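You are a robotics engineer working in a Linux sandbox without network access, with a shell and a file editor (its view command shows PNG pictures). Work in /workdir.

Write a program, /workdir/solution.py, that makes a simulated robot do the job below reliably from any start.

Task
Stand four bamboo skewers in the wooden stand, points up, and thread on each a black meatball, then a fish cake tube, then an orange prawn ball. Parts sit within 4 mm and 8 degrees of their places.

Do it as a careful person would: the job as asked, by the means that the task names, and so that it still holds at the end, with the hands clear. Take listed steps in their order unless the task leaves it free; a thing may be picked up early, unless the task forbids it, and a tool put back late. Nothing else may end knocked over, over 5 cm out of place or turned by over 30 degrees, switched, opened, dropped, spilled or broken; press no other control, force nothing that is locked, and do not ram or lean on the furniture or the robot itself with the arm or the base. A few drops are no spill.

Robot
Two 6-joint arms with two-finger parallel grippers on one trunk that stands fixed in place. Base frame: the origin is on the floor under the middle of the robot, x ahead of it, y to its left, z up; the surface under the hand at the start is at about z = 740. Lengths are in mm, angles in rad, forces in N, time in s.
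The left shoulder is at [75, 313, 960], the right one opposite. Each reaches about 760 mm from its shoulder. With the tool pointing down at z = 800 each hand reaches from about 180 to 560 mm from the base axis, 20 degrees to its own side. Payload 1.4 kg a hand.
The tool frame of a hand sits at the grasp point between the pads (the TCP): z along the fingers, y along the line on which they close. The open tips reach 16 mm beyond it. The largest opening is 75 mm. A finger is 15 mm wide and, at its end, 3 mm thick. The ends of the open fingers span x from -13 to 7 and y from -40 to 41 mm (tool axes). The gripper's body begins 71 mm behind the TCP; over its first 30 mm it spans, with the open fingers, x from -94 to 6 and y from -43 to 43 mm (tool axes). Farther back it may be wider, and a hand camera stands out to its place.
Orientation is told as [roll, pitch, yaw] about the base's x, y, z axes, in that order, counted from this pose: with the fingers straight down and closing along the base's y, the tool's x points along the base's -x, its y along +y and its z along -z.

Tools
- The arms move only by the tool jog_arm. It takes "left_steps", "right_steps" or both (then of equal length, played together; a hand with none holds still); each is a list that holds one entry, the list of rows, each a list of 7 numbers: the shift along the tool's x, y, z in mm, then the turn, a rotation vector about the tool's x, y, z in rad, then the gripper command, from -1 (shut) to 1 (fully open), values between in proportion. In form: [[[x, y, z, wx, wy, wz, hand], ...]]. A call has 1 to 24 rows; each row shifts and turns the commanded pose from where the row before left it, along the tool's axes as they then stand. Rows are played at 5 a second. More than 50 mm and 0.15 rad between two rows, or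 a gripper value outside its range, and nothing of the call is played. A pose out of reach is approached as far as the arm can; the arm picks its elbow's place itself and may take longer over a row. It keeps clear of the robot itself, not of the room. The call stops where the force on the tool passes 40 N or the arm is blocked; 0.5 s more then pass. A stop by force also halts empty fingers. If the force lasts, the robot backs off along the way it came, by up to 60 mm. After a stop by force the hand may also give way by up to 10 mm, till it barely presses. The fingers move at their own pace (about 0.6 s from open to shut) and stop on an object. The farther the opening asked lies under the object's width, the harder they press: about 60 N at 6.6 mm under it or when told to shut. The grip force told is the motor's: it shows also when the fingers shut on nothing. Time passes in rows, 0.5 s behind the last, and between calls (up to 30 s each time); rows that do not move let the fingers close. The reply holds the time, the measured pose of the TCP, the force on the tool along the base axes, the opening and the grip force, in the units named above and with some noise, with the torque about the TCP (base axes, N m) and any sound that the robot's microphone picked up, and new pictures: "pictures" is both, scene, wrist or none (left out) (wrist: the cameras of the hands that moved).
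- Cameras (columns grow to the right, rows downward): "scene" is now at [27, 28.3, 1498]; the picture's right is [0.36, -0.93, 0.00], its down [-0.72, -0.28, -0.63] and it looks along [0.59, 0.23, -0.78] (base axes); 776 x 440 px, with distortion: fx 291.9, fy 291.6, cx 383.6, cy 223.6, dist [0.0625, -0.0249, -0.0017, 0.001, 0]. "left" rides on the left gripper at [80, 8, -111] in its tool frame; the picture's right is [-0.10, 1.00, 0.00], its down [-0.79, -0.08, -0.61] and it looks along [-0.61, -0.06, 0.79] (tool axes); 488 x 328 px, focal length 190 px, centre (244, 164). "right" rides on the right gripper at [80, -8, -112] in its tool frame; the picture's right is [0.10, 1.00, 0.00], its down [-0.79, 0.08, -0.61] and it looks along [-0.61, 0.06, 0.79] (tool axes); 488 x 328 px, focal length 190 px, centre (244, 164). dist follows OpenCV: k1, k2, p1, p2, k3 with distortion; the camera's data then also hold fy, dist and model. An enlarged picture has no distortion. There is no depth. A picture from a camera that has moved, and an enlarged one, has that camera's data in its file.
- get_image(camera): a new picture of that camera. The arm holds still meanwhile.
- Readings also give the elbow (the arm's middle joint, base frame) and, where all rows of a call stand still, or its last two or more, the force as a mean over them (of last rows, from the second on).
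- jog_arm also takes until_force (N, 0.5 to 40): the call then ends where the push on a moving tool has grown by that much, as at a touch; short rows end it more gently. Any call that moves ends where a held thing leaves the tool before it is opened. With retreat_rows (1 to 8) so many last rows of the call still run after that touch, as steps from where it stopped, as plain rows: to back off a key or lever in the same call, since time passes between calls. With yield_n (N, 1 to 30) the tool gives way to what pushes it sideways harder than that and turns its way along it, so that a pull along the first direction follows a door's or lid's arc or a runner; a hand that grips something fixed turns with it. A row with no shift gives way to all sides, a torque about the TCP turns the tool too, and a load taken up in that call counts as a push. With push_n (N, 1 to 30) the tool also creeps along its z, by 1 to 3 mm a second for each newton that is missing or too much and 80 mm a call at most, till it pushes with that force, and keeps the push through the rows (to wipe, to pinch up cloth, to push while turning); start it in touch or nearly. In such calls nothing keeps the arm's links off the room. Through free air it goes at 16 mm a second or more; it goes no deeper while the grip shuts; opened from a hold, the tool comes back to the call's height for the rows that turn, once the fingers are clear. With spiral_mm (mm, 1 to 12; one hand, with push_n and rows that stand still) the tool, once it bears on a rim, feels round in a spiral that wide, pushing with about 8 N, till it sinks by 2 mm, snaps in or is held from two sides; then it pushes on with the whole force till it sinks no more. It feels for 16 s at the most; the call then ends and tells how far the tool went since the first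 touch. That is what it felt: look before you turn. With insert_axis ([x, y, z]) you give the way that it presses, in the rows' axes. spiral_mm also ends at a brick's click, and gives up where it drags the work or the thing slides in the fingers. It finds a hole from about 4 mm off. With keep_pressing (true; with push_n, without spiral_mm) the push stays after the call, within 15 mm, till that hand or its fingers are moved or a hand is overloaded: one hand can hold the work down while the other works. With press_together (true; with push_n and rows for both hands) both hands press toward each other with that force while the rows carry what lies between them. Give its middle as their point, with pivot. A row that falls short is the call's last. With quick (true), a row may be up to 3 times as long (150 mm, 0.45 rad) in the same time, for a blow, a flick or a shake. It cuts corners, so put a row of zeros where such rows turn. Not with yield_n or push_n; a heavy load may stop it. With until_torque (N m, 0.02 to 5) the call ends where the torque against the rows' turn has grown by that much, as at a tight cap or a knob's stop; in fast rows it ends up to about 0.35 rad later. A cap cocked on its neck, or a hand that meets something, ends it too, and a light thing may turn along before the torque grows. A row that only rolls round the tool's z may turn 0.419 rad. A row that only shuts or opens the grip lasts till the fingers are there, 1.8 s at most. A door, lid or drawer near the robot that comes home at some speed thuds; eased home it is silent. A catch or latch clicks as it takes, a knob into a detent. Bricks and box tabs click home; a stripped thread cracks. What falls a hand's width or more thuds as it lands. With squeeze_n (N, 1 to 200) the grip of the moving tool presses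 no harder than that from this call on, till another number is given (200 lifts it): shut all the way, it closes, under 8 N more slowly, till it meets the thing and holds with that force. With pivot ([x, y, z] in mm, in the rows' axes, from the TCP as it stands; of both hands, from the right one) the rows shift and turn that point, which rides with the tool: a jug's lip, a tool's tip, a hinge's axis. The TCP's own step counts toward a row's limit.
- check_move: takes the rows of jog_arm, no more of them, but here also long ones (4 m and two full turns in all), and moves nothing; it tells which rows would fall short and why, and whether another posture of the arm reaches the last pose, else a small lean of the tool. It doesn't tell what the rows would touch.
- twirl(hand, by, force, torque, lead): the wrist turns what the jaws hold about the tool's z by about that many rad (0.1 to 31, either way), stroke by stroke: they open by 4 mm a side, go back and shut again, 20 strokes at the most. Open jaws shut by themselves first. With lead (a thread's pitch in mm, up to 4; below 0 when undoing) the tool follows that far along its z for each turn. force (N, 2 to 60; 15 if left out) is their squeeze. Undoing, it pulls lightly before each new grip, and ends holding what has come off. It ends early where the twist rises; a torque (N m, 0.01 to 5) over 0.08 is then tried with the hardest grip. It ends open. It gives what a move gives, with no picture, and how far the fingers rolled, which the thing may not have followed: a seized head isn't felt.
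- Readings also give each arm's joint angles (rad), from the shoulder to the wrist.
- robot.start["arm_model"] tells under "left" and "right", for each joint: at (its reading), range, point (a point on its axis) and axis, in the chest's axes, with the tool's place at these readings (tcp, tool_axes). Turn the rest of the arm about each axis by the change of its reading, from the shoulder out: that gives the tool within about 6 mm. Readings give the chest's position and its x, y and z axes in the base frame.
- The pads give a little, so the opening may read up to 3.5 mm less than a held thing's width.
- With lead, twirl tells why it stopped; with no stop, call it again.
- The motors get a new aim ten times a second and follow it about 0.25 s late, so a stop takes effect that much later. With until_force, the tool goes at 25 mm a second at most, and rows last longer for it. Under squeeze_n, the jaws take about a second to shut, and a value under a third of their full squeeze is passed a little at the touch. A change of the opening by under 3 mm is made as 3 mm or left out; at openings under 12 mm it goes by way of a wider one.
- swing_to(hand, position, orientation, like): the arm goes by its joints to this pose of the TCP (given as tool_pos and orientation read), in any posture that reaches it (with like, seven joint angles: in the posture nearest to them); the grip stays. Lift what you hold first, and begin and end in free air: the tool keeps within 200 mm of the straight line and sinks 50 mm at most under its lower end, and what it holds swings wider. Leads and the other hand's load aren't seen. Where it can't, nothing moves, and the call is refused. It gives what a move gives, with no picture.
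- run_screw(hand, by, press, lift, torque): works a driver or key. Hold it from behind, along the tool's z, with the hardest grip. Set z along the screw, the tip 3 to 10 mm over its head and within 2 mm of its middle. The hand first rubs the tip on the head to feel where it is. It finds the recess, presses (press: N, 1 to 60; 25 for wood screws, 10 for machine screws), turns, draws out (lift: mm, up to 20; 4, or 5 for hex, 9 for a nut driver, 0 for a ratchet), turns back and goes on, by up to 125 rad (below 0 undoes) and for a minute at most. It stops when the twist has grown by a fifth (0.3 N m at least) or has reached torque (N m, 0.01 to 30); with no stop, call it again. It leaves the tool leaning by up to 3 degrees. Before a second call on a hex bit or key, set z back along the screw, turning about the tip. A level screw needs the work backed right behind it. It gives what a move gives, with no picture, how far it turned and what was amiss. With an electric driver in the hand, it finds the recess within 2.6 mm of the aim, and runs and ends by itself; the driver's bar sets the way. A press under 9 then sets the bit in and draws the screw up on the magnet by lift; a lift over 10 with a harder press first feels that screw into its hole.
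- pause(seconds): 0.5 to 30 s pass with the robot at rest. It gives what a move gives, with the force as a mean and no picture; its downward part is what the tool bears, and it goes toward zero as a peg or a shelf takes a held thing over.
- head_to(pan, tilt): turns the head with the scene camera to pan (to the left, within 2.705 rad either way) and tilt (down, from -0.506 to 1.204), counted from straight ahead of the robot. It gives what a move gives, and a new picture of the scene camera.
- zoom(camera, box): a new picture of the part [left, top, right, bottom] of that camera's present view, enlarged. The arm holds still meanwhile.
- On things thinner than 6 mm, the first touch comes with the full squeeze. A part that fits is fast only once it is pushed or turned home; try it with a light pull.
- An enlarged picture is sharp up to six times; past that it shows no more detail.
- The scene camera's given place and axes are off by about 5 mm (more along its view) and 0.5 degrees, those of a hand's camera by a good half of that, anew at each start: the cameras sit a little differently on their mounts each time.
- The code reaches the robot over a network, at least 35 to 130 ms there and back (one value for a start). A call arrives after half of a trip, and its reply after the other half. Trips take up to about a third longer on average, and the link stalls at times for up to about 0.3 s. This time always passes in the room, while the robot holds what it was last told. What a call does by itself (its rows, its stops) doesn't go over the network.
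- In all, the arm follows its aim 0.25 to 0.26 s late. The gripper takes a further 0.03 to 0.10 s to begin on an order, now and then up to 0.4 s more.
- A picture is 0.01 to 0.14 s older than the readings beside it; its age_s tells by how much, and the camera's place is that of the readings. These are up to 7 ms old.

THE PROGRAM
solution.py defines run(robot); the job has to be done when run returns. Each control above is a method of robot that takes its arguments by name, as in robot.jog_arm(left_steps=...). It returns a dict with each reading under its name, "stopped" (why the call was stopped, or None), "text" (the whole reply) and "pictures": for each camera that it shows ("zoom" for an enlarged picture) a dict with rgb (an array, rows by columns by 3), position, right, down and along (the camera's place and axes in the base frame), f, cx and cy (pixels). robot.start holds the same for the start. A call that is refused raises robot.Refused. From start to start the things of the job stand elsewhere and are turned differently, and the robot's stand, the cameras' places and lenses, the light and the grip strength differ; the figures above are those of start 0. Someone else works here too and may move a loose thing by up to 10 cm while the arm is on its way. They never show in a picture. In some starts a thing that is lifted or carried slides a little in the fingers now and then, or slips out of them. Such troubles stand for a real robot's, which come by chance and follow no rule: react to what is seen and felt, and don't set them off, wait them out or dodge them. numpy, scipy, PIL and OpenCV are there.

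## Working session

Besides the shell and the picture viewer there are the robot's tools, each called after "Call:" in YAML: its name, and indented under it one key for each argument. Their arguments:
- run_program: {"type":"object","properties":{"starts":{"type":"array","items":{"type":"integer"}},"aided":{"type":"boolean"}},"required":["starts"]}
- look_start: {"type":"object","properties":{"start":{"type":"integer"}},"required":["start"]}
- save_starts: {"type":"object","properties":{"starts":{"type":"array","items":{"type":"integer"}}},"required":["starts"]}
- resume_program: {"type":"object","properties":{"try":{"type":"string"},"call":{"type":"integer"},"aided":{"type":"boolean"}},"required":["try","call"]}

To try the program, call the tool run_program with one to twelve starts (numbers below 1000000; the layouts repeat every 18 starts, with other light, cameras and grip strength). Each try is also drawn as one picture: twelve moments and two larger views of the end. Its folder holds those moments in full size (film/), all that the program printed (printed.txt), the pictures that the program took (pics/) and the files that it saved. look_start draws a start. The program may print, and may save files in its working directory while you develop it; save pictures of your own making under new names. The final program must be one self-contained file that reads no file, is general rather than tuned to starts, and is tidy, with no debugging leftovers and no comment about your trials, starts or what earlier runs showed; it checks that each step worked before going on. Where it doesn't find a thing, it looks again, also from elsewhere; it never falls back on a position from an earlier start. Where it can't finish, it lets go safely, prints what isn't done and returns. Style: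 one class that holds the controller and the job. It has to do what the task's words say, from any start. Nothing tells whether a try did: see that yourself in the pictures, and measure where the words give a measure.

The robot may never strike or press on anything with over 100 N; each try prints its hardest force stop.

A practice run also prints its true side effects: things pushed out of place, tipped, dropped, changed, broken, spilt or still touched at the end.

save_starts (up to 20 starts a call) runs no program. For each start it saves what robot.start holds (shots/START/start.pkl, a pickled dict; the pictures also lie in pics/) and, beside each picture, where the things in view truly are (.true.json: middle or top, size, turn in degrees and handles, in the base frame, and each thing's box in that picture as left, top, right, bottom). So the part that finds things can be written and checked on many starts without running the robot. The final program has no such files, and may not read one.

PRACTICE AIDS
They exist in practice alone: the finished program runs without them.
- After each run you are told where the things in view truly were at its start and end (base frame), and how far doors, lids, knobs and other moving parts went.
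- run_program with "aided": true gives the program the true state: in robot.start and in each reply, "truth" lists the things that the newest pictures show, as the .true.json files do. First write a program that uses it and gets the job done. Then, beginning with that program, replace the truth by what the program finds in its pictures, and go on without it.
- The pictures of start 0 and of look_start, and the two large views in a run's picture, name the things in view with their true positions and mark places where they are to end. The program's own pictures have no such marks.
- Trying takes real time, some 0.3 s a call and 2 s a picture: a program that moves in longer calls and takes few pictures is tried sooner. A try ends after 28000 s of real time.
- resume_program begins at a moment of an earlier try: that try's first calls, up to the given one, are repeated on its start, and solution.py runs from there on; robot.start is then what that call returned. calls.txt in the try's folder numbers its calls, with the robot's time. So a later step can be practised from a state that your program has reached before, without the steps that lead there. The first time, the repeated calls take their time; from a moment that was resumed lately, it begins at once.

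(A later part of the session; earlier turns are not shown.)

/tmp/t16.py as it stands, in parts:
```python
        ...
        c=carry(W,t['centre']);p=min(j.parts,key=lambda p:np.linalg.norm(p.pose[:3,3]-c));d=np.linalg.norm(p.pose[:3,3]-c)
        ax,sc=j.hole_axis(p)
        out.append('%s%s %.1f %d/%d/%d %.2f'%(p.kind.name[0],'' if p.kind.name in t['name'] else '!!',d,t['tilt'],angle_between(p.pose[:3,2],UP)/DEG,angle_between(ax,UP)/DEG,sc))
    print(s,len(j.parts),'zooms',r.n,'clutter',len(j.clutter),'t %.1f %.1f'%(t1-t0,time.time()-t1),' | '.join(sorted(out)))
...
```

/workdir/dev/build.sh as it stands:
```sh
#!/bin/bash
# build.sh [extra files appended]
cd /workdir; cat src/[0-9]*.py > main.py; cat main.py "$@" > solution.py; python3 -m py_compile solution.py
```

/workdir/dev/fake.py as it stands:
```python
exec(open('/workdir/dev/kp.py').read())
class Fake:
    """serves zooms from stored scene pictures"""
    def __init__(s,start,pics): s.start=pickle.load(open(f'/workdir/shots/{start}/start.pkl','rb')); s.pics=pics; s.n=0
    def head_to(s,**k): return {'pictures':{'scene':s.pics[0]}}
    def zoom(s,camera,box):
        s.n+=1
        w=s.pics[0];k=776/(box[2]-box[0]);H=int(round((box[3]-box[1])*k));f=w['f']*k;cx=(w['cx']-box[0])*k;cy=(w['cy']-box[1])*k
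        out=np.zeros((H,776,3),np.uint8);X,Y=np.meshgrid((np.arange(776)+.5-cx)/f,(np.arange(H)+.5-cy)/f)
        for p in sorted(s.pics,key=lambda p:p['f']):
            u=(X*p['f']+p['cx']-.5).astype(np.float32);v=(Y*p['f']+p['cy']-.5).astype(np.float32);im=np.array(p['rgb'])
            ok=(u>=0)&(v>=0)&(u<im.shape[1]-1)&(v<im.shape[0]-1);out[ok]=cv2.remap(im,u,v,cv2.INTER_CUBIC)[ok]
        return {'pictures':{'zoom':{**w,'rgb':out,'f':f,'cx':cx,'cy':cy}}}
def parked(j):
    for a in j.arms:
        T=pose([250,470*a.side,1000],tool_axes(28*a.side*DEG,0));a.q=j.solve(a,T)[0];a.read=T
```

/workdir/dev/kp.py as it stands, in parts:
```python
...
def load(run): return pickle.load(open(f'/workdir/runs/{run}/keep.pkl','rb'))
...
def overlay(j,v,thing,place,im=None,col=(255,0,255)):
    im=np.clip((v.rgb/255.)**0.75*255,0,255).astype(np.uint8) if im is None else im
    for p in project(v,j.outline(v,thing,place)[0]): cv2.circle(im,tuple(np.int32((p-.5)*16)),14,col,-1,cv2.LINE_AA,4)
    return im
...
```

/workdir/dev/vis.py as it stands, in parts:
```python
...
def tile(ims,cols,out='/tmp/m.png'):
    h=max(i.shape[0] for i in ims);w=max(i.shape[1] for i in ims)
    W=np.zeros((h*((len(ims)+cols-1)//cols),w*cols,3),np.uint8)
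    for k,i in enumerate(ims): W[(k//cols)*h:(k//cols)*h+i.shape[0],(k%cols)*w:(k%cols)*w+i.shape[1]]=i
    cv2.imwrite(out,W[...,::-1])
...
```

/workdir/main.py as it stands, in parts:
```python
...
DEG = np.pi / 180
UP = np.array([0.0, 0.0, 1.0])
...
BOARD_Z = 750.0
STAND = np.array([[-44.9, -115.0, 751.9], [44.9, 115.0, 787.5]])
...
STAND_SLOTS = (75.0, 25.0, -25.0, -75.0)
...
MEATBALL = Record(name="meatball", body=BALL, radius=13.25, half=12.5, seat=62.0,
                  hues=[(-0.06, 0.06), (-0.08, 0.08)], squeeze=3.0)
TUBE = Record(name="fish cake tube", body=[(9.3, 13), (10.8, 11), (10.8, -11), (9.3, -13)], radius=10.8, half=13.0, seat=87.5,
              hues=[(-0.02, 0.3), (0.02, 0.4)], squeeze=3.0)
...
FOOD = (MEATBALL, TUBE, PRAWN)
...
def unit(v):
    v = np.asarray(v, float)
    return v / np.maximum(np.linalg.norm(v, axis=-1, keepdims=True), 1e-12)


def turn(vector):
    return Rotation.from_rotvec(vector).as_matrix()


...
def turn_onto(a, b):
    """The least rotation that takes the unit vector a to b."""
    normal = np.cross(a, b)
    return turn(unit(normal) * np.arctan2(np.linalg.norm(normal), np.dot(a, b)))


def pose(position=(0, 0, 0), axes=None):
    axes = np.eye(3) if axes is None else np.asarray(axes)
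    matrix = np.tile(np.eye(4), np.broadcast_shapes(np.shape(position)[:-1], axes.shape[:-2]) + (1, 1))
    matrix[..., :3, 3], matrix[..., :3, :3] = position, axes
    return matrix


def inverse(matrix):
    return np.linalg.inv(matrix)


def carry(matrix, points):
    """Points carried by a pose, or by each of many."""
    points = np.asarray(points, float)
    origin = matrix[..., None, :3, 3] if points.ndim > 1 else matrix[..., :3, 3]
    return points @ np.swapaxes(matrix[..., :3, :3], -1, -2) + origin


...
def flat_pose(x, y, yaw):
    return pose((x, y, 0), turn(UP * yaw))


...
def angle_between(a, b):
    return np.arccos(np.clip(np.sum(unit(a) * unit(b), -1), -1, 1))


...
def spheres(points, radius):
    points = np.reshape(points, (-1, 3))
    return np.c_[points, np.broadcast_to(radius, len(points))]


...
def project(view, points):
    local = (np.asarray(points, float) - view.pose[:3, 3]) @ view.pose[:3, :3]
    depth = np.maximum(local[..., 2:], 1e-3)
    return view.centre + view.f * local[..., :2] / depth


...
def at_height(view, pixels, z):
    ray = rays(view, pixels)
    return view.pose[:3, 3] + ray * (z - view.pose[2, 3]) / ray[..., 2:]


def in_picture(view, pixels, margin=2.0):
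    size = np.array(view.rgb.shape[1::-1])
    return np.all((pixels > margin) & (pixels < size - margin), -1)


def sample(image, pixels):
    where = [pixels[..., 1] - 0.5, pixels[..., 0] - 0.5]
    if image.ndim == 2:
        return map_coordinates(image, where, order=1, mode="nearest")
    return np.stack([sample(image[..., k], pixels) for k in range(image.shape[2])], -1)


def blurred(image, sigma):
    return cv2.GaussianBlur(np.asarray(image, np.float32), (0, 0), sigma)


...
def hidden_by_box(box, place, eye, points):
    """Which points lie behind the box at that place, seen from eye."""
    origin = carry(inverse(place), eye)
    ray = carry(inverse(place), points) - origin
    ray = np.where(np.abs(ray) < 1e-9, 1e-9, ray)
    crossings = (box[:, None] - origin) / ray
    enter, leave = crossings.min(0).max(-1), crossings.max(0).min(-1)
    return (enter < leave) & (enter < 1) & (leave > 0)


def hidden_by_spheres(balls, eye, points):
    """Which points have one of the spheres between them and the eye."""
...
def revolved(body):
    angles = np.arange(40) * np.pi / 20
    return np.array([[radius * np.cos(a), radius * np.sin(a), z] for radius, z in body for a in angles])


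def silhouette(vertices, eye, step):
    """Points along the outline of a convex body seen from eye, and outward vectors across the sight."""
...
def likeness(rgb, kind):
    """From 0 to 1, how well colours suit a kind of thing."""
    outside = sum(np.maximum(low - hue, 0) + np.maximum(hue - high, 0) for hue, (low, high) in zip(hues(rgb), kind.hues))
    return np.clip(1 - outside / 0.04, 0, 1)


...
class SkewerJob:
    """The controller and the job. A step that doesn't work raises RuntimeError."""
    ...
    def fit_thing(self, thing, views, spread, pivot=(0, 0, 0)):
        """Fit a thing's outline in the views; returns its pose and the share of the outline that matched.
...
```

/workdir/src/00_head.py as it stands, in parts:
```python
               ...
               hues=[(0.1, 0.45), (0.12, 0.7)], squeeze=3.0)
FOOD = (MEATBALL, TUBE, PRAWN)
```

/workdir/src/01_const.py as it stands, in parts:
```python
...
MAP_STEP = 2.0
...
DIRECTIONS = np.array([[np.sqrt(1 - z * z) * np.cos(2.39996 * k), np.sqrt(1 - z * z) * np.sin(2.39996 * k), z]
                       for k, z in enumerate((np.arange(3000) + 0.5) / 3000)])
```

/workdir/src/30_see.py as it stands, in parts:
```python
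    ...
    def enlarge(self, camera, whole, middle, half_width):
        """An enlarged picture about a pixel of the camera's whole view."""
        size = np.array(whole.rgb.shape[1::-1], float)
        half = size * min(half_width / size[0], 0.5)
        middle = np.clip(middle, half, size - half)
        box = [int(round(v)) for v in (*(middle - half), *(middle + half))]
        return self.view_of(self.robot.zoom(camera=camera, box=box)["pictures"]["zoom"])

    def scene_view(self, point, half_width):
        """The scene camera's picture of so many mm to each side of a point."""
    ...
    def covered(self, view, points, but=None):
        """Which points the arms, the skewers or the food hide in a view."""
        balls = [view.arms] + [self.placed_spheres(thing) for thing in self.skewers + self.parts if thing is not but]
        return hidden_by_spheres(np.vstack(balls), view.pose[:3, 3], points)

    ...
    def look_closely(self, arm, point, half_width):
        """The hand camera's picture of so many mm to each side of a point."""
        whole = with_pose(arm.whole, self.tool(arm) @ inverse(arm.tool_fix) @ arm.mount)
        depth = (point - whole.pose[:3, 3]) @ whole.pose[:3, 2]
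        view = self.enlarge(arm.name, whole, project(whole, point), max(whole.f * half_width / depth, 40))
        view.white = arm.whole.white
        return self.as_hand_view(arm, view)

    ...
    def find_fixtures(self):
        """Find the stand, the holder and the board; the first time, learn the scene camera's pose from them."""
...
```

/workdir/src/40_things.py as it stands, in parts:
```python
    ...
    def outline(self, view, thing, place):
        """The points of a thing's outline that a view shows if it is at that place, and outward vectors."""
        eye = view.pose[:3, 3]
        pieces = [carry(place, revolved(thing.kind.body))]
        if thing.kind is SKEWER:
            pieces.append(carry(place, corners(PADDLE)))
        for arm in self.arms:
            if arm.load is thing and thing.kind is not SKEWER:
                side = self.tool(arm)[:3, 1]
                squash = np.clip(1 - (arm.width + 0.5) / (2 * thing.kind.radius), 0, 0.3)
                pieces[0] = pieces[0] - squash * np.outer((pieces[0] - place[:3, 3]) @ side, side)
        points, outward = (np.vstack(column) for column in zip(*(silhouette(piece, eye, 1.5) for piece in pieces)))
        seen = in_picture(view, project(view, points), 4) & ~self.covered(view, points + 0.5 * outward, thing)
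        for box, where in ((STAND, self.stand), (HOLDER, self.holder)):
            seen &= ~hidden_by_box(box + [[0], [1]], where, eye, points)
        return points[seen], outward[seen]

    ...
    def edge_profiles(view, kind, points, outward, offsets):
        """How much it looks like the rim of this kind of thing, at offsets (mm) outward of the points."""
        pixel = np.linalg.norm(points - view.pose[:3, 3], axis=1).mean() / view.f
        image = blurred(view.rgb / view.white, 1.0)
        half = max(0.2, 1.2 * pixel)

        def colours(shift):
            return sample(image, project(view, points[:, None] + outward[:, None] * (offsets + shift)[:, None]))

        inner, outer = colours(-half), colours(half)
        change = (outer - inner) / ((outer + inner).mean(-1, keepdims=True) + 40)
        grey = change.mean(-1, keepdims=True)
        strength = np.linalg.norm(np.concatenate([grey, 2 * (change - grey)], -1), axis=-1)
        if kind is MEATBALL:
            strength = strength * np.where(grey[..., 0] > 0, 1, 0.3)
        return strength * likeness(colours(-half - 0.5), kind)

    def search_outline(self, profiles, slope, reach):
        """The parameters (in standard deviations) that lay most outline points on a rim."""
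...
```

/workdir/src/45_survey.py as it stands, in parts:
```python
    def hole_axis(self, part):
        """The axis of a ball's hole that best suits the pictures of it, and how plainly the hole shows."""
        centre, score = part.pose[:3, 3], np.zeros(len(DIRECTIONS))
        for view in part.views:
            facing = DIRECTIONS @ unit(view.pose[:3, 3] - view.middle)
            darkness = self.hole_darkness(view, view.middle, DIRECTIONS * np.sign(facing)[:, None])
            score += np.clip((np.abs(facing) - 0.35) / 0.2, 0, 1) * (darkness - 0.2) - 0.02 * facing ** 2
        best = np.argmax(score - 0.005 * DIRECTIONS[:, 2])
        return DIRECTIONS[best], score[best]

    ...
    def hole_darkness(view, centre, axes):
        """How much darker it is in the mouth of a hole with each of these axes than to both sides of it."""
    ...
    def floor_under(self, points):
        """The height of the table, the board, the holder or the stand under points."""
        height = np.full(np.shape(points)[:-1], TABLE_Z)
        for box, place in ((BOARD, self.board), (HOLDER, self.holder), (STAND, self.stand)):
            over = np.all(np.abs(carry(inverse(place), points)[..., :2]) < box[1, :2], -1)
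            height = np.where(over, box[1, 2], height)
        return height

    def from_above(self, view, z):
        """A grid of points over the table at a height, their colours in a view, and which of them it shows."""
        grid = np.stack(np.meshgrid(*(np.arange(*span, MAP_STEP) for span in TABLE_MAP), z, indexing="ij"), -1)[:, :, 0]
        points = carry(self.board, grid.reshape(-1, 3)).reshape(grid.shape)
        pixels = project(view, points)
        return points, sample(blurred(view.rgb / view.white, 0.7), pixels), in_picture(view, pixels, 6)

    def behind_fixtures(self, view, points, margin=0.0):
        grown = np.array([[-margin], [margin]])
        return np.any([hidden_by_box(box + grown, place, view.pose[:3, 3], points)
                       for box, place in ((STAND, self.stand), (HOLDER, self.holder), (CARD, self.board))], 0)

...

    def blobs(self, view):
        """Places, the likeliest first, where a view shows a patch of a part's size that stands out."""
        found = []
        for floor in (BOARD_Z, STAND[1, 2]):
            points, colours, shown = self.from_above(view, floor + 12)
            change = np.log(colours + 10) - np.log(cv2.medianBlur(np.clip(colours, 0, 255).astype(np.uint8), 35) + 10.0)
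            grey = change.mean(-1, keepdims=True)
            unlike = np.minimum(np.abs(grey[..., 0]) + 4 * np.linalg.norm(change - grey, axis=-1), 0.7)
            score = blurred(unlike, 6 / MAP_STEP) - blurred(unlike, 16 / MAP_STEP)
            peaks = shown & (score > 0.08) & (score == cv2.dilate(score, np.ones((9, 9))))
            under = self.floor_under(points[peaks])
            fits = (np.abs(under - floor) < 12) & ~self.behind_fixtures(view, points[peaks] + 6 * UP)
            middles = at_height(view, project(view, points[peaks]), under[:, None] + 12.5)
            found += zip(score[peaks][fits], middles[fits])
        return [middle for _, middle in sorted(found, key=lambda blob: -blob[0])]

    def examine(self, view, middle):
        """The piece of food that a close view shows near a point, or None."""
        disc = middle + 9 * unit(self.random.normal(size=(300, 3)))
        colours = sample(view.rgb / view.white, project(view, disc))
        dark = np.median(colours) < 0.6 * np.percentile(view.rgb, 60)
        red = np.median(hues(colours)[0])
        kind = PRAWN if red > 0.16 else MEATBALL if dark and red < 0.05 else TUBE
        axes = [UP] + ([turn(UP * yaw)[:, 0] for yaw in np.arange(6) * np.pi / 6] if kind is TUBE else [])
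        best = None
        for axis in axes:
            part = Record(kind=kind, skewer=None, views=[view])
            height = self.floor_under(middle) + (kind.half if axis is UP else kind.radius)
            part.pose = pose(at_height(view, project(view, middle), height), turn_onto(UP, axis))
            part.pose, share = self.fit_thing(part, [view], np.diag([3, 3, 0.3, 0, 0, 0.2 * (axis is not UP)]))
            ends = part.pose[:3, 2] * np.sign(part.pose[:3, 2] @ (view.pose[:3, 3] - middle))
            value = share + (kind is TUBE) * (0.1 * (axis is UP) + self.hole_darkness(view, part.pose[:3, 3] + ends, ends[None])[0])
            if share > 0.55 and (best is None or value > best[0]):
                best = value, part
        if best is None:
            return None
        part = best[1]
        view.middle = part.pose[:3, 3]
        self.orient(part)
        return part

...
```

View /tmp/m.png

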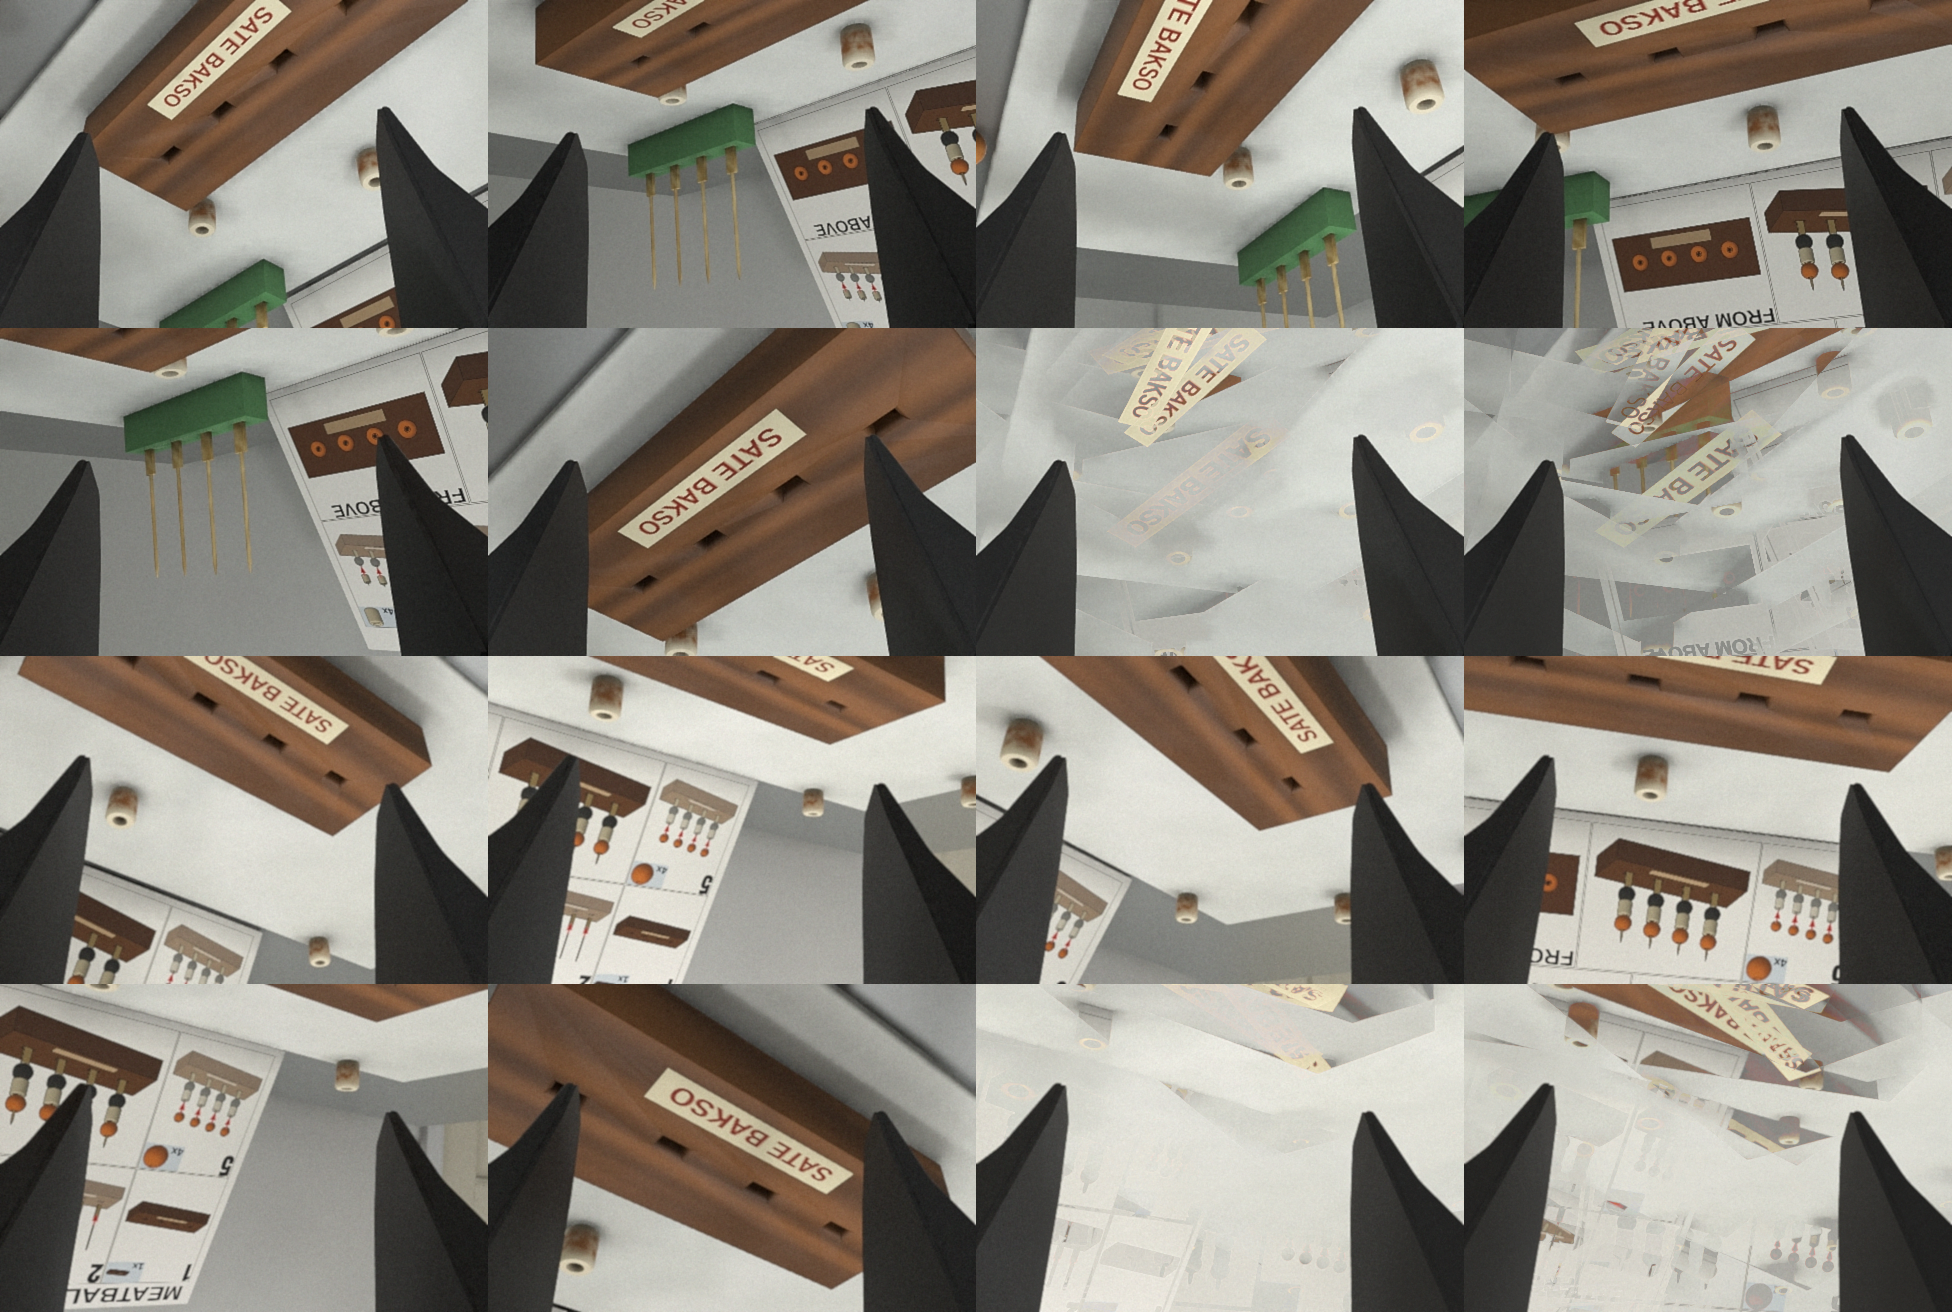

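```bash
cd /workdir && python3 - <<'EOF'
s=open('src/10_geom.py').read()
s=s.replace('''    crossings = (box[:, None] - origin) / ray
''','''    crossings = np.array([(corner - origin) / ray for corner in box])
''')
open('src/10_geom.py','w').write(s)
EOF
dev/build.sh; wc -l main.py; python3 /tmp/t16.py
```

```text
1132 main.py
0 8 zooms 34 clutter 181 t 0.5 7.8 m 0.4 0/0/4 0.52 | m 0.4 0/0/5 0.49 | m 0.8 0/0/3 0.54 | m 103.7 0/0/4 0.52 | m!! 157.9 0/0/5 0.49 | m!! 169.3 0/0/5 0.49 | m!! 172.8 0/0/5 0.49 | m!! 79.1 0/0/5 0.49 | p 0.6 0/0/4 0.48 | p 0.6 0/0/4 0.48 | p 0.6 0/0/4 0.50 | p 53.8 0/0/4 0.50
3 8 zooms 35 clutter 180 t 0.5 8.8 f!! 94.3 0/89/18 0.10 | m 0.3 0/0/2 0.52 | m 0.6 0/0/3 0.52 | m 0.7 0/0/3 0.46 | m!! 108.4 0/0/3 0.52 | m!! 123.6 0/0/3 0.46 | m!! 90.4 0/0/3 0.52 | p 0.2 0/0/2 0.47 | p 0.2 0/0/5 0.42 | p 0.8 0/0/2 0.51 | p 0.8 180/0/5 0.48 | p!! 106.9 0/0/5 0.42
4 10 zooms 33 clutter 180 t 0.6 9.1 f 0.3 0/0/5 0.53 | f 0.4 0/0/4 0.55 | f 56.3 0/0/4 0.55 | m 0.3 0/0/3 0.53 | m 0.5 0/0/1 0.55 | m 0.5 0/0/2 0.54 | m 86.7 7/0/3 0.53 | m!! 143.4 0/0/2 0.54 | p 0.2 0/0/5 0.43 | p 0.5 0/0/6 0.44 | p 0.6 0/0/5 0.48 | p 87.2 0/0/5 0.48
6 10 zooms 35 clutter 181 t 0.6 9.7 f 0.6 0/0/4 0.51 | f 0.6 0/0/5 0.51 | f 83.9 0/0/4 0.51 | f!! 105.2 0/89/13 0.05 | m 0.4 0/0/2 0.53 | m 0.5 0/0/2 0.52 | m 0.6 0/0/1 0.51 | m 130.9 0/0/2 0.52 | m!! 134.2 0/0/2 0.53 | p 0.2 0/0/2 0.45 | p 0.2 0/0/5 0.41 | p 0.6 0/0/2 0.48
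9 10 zooms 33 clutter 180 t 0.5 8.1 f 257.9 0/89/15 0.08 | m 0.3 0/0/2 0.55 | m 0.3 0/0/2 0.55 | m 0.4 0/0/2 0.52 | m 0.8 180/0/7 0.46 | m!! 150.1 0/0/2 0.52 | m!! 263.2 0/0/2 0.55 | m!! 79.4 0/0/2 0.52 | p 0.2 0/0/2 0.39 | p 0.7 0/0/4 0.48 | p 0.7 0/0/6 0.50 | p 0.7 59/57/57 0.29
13 8 zooms 36 clutter 166 t 0.5 7.9 f 202.2 0/89/32 0.08 | f 257.6 0/89/32 0.08 | f!! 80.0 0/89/32 0.08 | m 0.5 0/0/1 0.50 | m 0.7 0/0/2 0.52 | m 102.4 0/0/1 0.50 | m!! 140.1 0/0/2 0.52 | m!! 247.3 0/0/2 0.52 | p 0.2 0/0/4 0.38 | p 0.3 0/0/5 0.37 | p 0.8 0/0/2 0.46 | p 72.1 0/0/2 0.46
16 8 zooms 34 clutter 180 t 0.5 9.0 f 158.8 0/89/15 0.08 | f 179.3 0/89/15 0.08 | m 0.2 0/0/2 0.55 | m 0.5 0/0/4 0.52 | m 0.7 121/61/61 0.41 | m 79.5 0/0/4 0.52 | m!! 150.8 0/0/2 0.55 | m!! 283.0 0/0/2 0.55 | p 0.3 0/0/5 0.45 | p 0.6 0/0/4 0.50 | p 0.7 81/89/89 -0.00 | p 107.4 0/0/4 0.50
17 11 zooms 35 clutter 181 t 0.6 7.3 f 0.3 0/0/6 0.56 | f 190.4 0/0/6 0.56 | m 0.3 0/0/3 0.49 | m 0.5 0/0/3 0.50 | m 0.5 0/0/4 0.48 | m 0.6 0/0/3 0.48 | m!! 202.3 0/0/4 0.48 | m!! 76.8 0/0/4 0.48 | p 0.6 121/60/60 0.30 | p 0.6 121/89/89 -0.00 | p 0.7 0/0/4 0.51 | p 0.8 0/0/4 0.51
```

View /tmp/m.png

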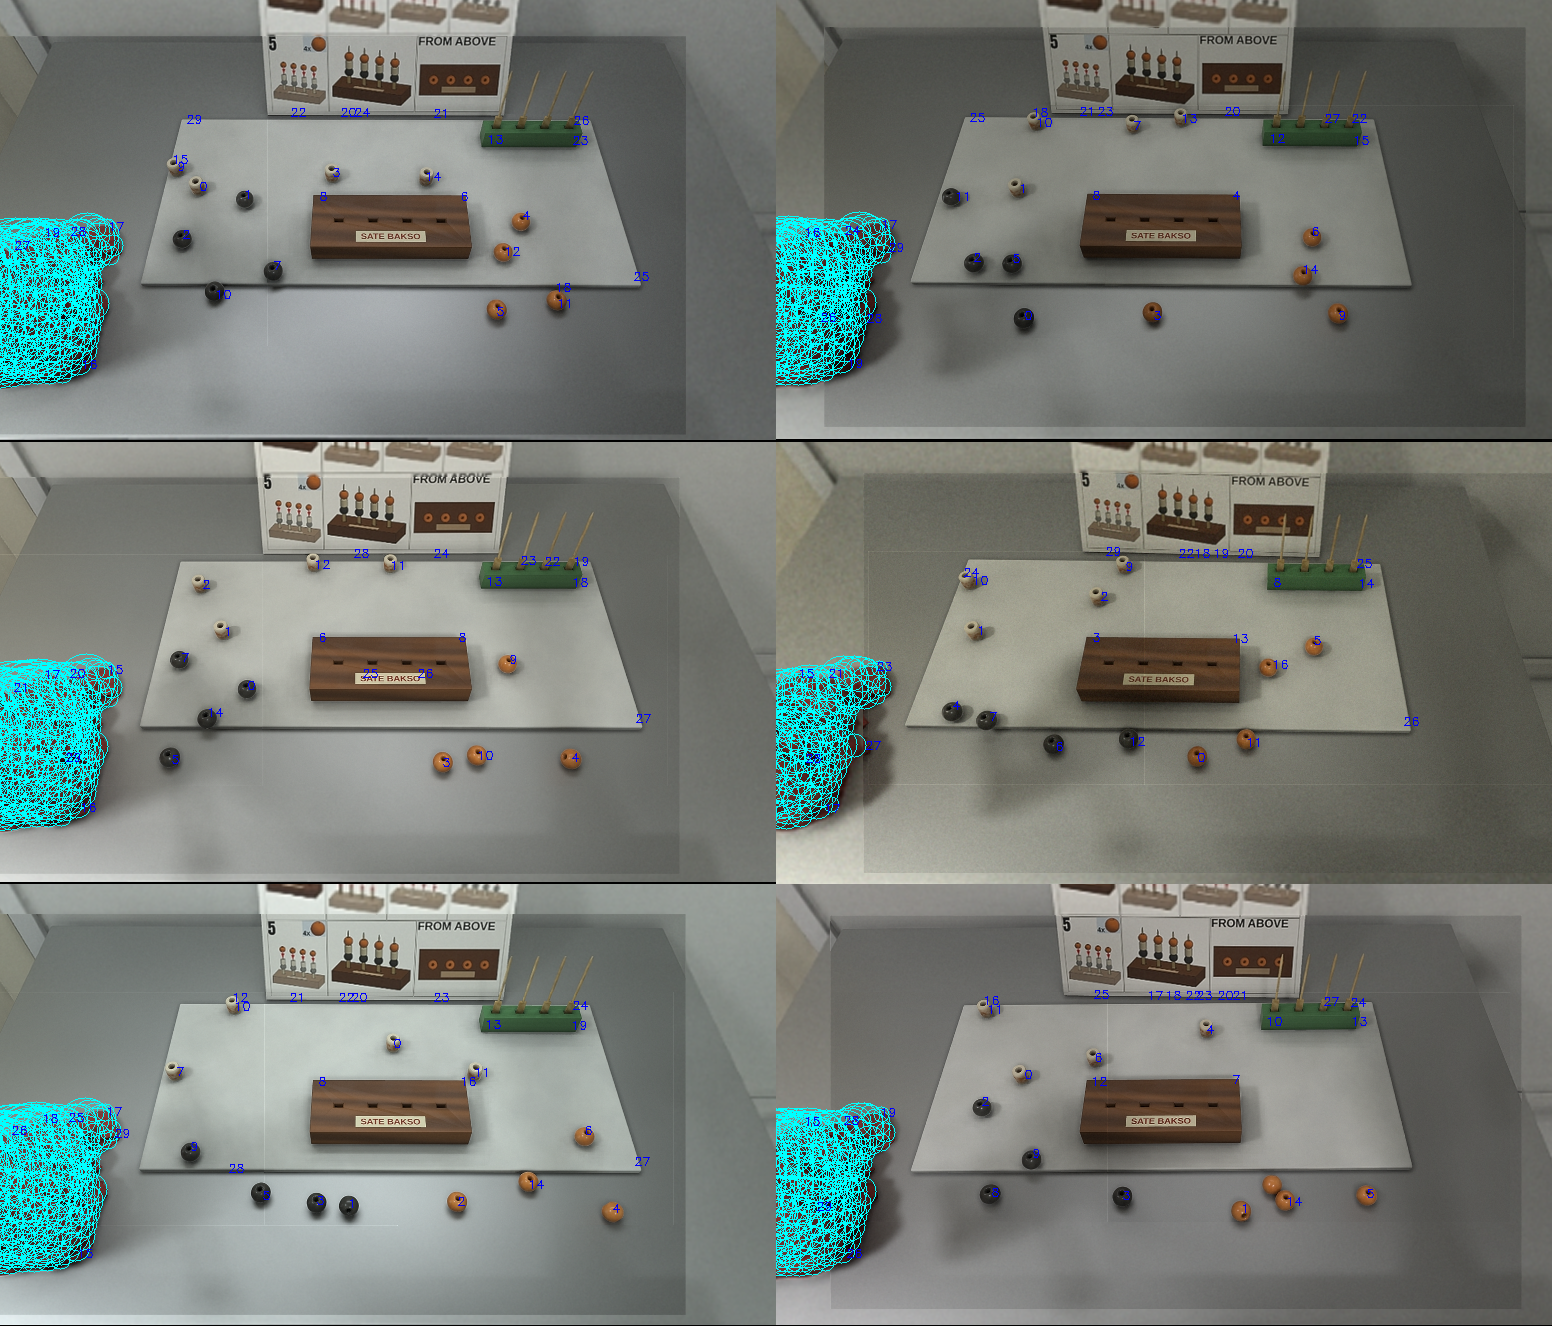

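```bash
cd /workdir && python3 - <<'EOF'
s=open('src/30_see.py').read()
s=s.replace("half = size * min(half_width / size[0], 0.5)","half = size * np.clip(half_width / size[0], 1 / 12, 0.5)")
s=s.replace("max(whole.f * half_width / depth, 40))","whole.f * half_width / depth)")
open('src/30_see.py','w').write(s)
s=open('src/45_survey.py').read()
a=s.index('    def blobs(self, view):')
s=s[:a]+'''    def blobs(self, view):
        """Places, the likeliest first, where a view shows an unknown patch of a part's size that stands out."""
        found = []
        for floor in (BOARD_Z, STAND[1, 2]):
            points, colours, shown = self.from_above(view, floor + 12)
            change = np.log(colours + 10) - np.log(cv2.medianBlur(np.clip(colours, 0, 255).astype(np.uint8), 35) + 10.0)
            grey = change.mean(-1, keepdims=True)
            unlike = np.minimum(np.abs(grey[..., 0]) + 4 * np.linalg.norm(change - grey, axis=-1), 0.7)
            for part in self.parts:
                known = spheres(part.pose[:3, 3], 16)
                unlike[hidden_by_spheres(known, view.pose[:3, 3], points.reshape(-1, 3)).reshape(unlike.shape)] = 0
            score = blurred(unlike, 6 / MAP_STEP) - blurred(unlike, 16 / MAP_STEP)
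            peaks = shown & (score > 0.08) & (score == cv2.dilate(score, np.ones((9, 9))))
            under = self.floor_under(points[peaks])
            middles = at_height(view, project(view, points[peaks]), under[:, None] + 12.5)
            fits = (np.abs(under - floor) < 12) & ~self.behind_fixtures(view, middles + 6 * UP)
            fits &= ~hidden_by_spheres(self.clutter - [0, 0, 0, 10], view.pose[:3, 3], middles)
            found += zip(score[peaks][fits], middles[fits])
        return [middle for _, middle in sorted(found, key=lambda blob: -blob[0])]

    def examine(self, view, middle, kinds):
        """The piece of food of one of these kinds that a close view shows near a point, or None."""
        level = [turn(UP * yaw)[:, 0] for yaw in np.arange(6) * np.pi / 6]
        best, most = None, 0.0
        for kind, axis in [(kind, axis) for kind in kinds for axis in [UP] + level * (kind is TUBE)]:
            part = Record(kind=kind, skewer=None, views=[], pose=pose(middle, turn_onto(UP, axis)))
            for doubt in (5, 1):
                height = self.floor_under(part.pose[:3, 3]) + (kind.half if axis is UP else kind.radius)
                part.pose[:3, 3] = at_height(view, project(view, part.pose[:3, 3]), height)
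                part.pose, share = self.fit_thing(part, [view], np.diag([doubt, doubt, 0.3, 0, 0, 0.2 * (axis is not UP)]))
            centre = part.pose[:3, 3]
            if share < 0.6 or self.covered(view, centre[None])[0] or not self.has_colour(view, part):
                continue
            if kind is TUBE:
                end = part.pose[:3, 2] * np.sign(part.pose[:3, 2] @ (view.pose[:3, 3] - centre))
                share += 0.1 * (axis is UP) + 0.5 * max(self.hole_darkness(view, centre + end, end[None])[0], 0)
            if share > most:
                best, most = part, share
        if best is not None:
            self.orient(best, view)
        return best

    def has_colour(self, view, part):
        """Whether most of what lies inside a part's outline has the part's colour."""
        inside = part.pose[:3, 3] + 8 * DIRECTIONS[::20] * [1, 1, 0]
        colours = sample(blurred(view.rgb / view.white, 1.5), project(view, inside))
        dark = np.median(colours) < 0.6 * np.percentile(view.rgb, 80)
        return likeness(colours, part.kind).mean() > 0.6 and (dark or part.kind is not MEATBALL)

    def orient(self, part, view):
        """Set a ball's axis by its hole, with one more view. One that leans only a little stands on its flat end."""
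        if part.kind is not TUBE:
            part.views.append(Record(**vars(view), middle=part.pose[:3, 3]))
            axis = self.hole_axis(part)[0]
            part.pose = pose(part.pose[:3, 3], turn_onto(UP, UP if angle_between(axis, UP) < 18 * DEG else axis))

    def missing_food(self):
        return [kind for kind in FOOD if sum(part.kind is kind for part in self.parts) < len(STAND_SLOTS)]

    def find_food(self, wide, close_view):
        """Add the loose food that a wide view shows, until every piece is known."""
        views, tried = [], np.zeros((1, 3))
        for middle in (middle for _ in range(3) if self.missing_food() for middle in self.blobs(wide)[:25]):
            if not self.missing_food() or self.covered(wide, middle[None])[0] or cdist(tried, [middle]).min() < 3:
                continue
            tried = np.vstack([tried, middle])
            view = next((view for view in views if in_picture(view, project(view, middle), 55)), None)
            if view is None:
                view = close_view(middle, 160)
                views.append(view)
            part = self.examine(view, middle, self.missing_food())
            self.parts += [part] * (part is not None)
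'''
s=s.replace("        centre, score = part.pose[:3, 3], np.zeros(len(DIRECTIONS))\n","        score = np.zeros(len(DIRECTIONS))\n")
open('src/45_survey.py','w').write(s)
EOF
dev/build.sh; sed -i 's/        ax,sc=j.hole_axis(p)/        ax,sc=j.hole_axis(p) if p.kind is not TUBE else (UP,0)/; s/        out.append(/        if d>1 or t["tilt"] or p.pose[2,2]<.99 or p.kind.name not in t["name"] or angle_between(ax,UP)>8*DEG: out.append(/' /tmp/t16.py; python3 /tmp/t16.py
```

```text
0 11 zooms 8 clutter 181 t 0.6 8.7 f 3.0 0/90/0 0.00 | f 3.1 0/90/0 0.00 | f 3.3 0/90/0 0.00 | f!! 62.3 0/90/0 0.00
3 9 zooms 8 clutter 180 t 0.5 16.5 f 84.1 0/0/0 0.00 | m 180.3 0/0/3 0.52 | m!! 108.3 0/0/3 0.52 | p 0.8 180/0/5 0.48
4 11 zooms 10 clutter 181 t 0.5 16.0 f 56.2 0/0/0 0.00 | m 0.6 7/0/5 0.55
6 11 zooms 10 clutter 181 t 0.5 16.4 m!! 101.2 0/0/1 0.49
9 12 zooms 10 clutter 180 t 0.5 7.8 f 2.9 0/90/0 0.00 | f 3.2 0/89/0 0.00 | m 0.8 180/0/7 0.46 | p 0.6 59/59/59 0.29
13 10 zooms 8 clutter 166 t 0.5 16.2 f 110.8 0/0/0 0.00 | f 78.4 0/0/0 0.00
16 9 zooms 9 clutter 180 t 0.6 13.9 m 0.7 121/61/61 0.40 | m!! 150.8 0/0/2 0.55 | p 0.7 81/89/89 -0.00 | p!! 186.8 0/0/5 0.44 | p!! 282.1 0/0/6 0.49
17 12 zooms 11 clutter 181 t 0.5 15.2 f 3.3 0/89/0 0.00 | m!! 76.8 0/0/4 0.47 | p 0.6 121/60/60 0.30 | p 0.6 121/89/89 -0.00
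```

```bash
cd /workdir && cat > /tmp/t17.py <<'EOF'
exec(open('/workdir/dev/fake.py').read())
ims=[]
def crop(j,v,th,P,c):
    k=200/(50*v.f/np.linalg.norm(c-v.pose[:3,3]));o=project(v,c)-100/k
    im=cv2.warpAffine(v.rgb,np.array([[k,0,-k*(o[0]-.5)-.5],[0,k,-k*(o[1]-.5)-.5]]),(200,200),flags=cv2.INTER_CUBIC)
    w=Record(**{**vars(v),'rgb':im,'f':v.f*k,'centre':(v.centre-o)*k});return overlay(j,w,th,P)
for s in (0,3,4,13,16,17):
    pics,_,truth=pickle.load(open(f'/workdir/runs/006_start{s}/data.pkl','rb'))
    r=Fake(s,pics);j=SkewerJob(r);parked(j);j.find_fixtures()
    y0=max(t['centre'][1] for t in truth if 'bamboo' in t['name'])+180;W=j.stand@inverse(flat_pose(477,y0,0))
    for t in truth:
        if 'tube' not in t['name']: continue
        c=carry(W,t['centre']);v=j.scene_view(c,160);th=Record(kind=TUBE,pose=pose(c+[3,2,0]))
        P,sh=j.fit_thing(th,[v],np.diag([5,5,0.3,0,0,0]));th.pose=P;P,sh2=j.fit_thing(th,[v],np.diag([1,1,0.3,0,0,0]));th.pose=P
        im=crop(j,v,th,P,c);cv2.putText(im,'%d %.2f %.2f %s %.2f'%(s,sh,sh2,j.has_colour(v,th),j.hole_darkness(v,P[:3,3]+UP,UP[None])[0]),(2,12),0,0.45,(0,0,255),1);ims.append(im)
tile(ims,8)
EOF
python3 /tmp/t17.py
```

```text
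<string>:21: RuntimeWarning: invalid value encountered in power
<string>:21: RuntimeWarning: invalid value encountered in cast
```

View /tmp/m.png

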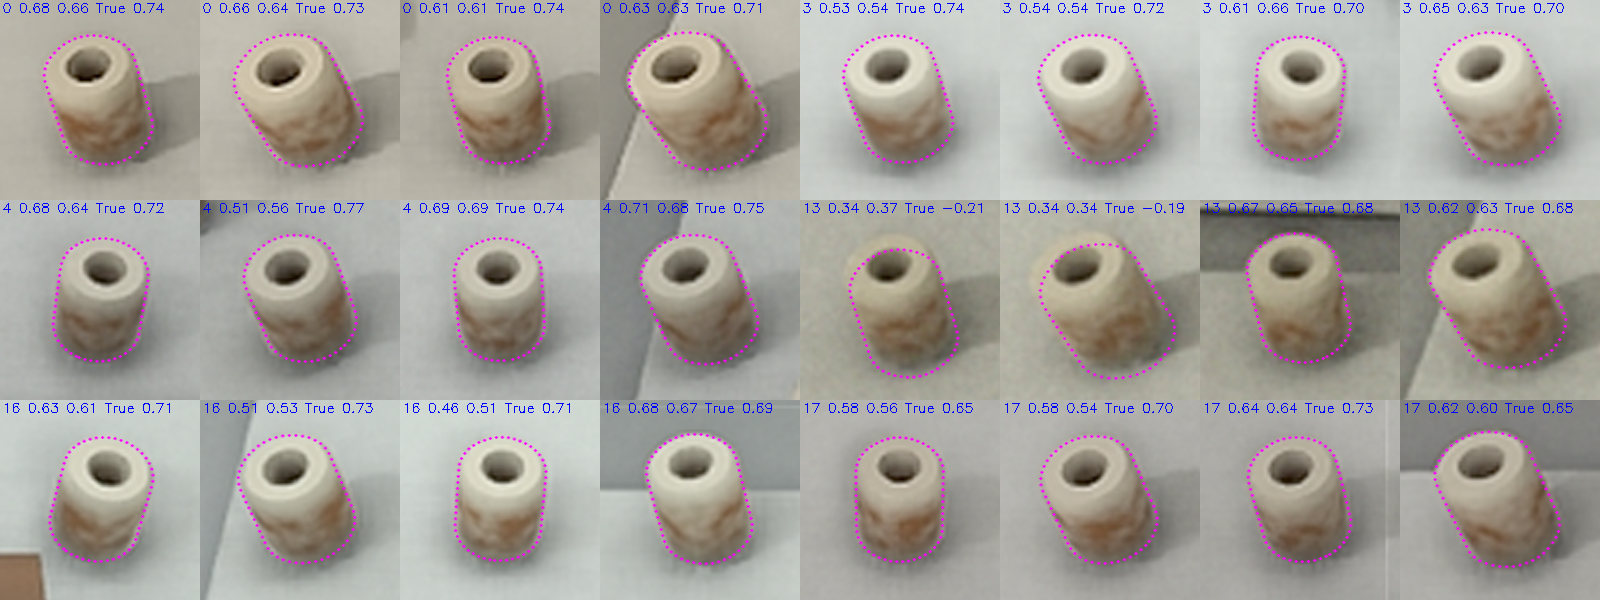

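```bash
cd /workdir && python3 - <<'EOF'
s=open('src/40_things.py').read()
s=s.replace('''        points, outward = (np.vstack(column) for column in zip(*(silhouette(piece, eye, 1.5) for piece in pieces)))
''','''        rims = [silhouette(piece, eye, 1.5) for piece in pieces]
        facing = place[:3, 2] @ unit(eye - place[:3, 3])
        if thing.kind is TUBE and abs(facing) > 0.5:
            points, outward = silhouette(carry(place, revolved([(TUBE_BORE, np.sign(facing) * TUBE.half)])), eye, 1.0)
            rims.append((points, -outward))
        points, outward = (np.vstack(column) for column in zip(*rims))
''')
s=s.replace('''        if kind is MEATBALL:
            strength = strength * np.where(grey[..., 0] > 0, 1, 0.3)
''','''        if kind is MEATBALL:
            strength = strength * np.where(grey[..., 0] > 0, 1, 0.3)
        elif kind is TUBE:
            strength = strength + 4 * np.clip(change[..., 2] - change[..., 0], 0, 0.02)
''')
open('src/40_things.py','w').write(s)
s=open('src/00_head.py').read()
s=s.replace("FOOD = (MEATBALL","TUBE_BORE = 4.7\nFOOD = (MEATBALL")
open('src/00_head.py','w').write(s)
EOF
dev/build.sh; python3 /tmp/t17.py 2>/dev/null; python3 /tmp/t16.py; python3 /tmp/t17.py 2>/dev/null
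```

```text
0 11 zooms 8 clutter 181 t 0.6 10.3 f!! 62.5 0/0/0 0.00
3 11 zooms 8 clutter 180 t 0.5 7.2 m 180.3 0/0/3 0.52 | p 0.8 180/0/5 0.48
4 12 zooms 6 clutter 181 t 0.5 9.0 m 0.6 7/0/5 0.55
6 12 zooms 7 clutter 181 t 0.5 8.8 
9 12 zooms 10 clutter 180 t 0.5 8.6 m 0.8 180/0/7 0.46 | p 0.6 59/59/59 0.29
13 12 zooms 6 clutter 166 t 0.5 7.4 
16 11 zooms 9 clutter 180 t 0.5 15.9 m 0.7 121/61/61 0.40 | m!! 150.8 0/0/2 0.55 | p 0.7 81/89/89 -0.00
17 12 zooms 10 clutter 181 t 0.5 8.9 p 0.6 121/60/60 0.30 | p 0.6 121/89/89 -0.00
```

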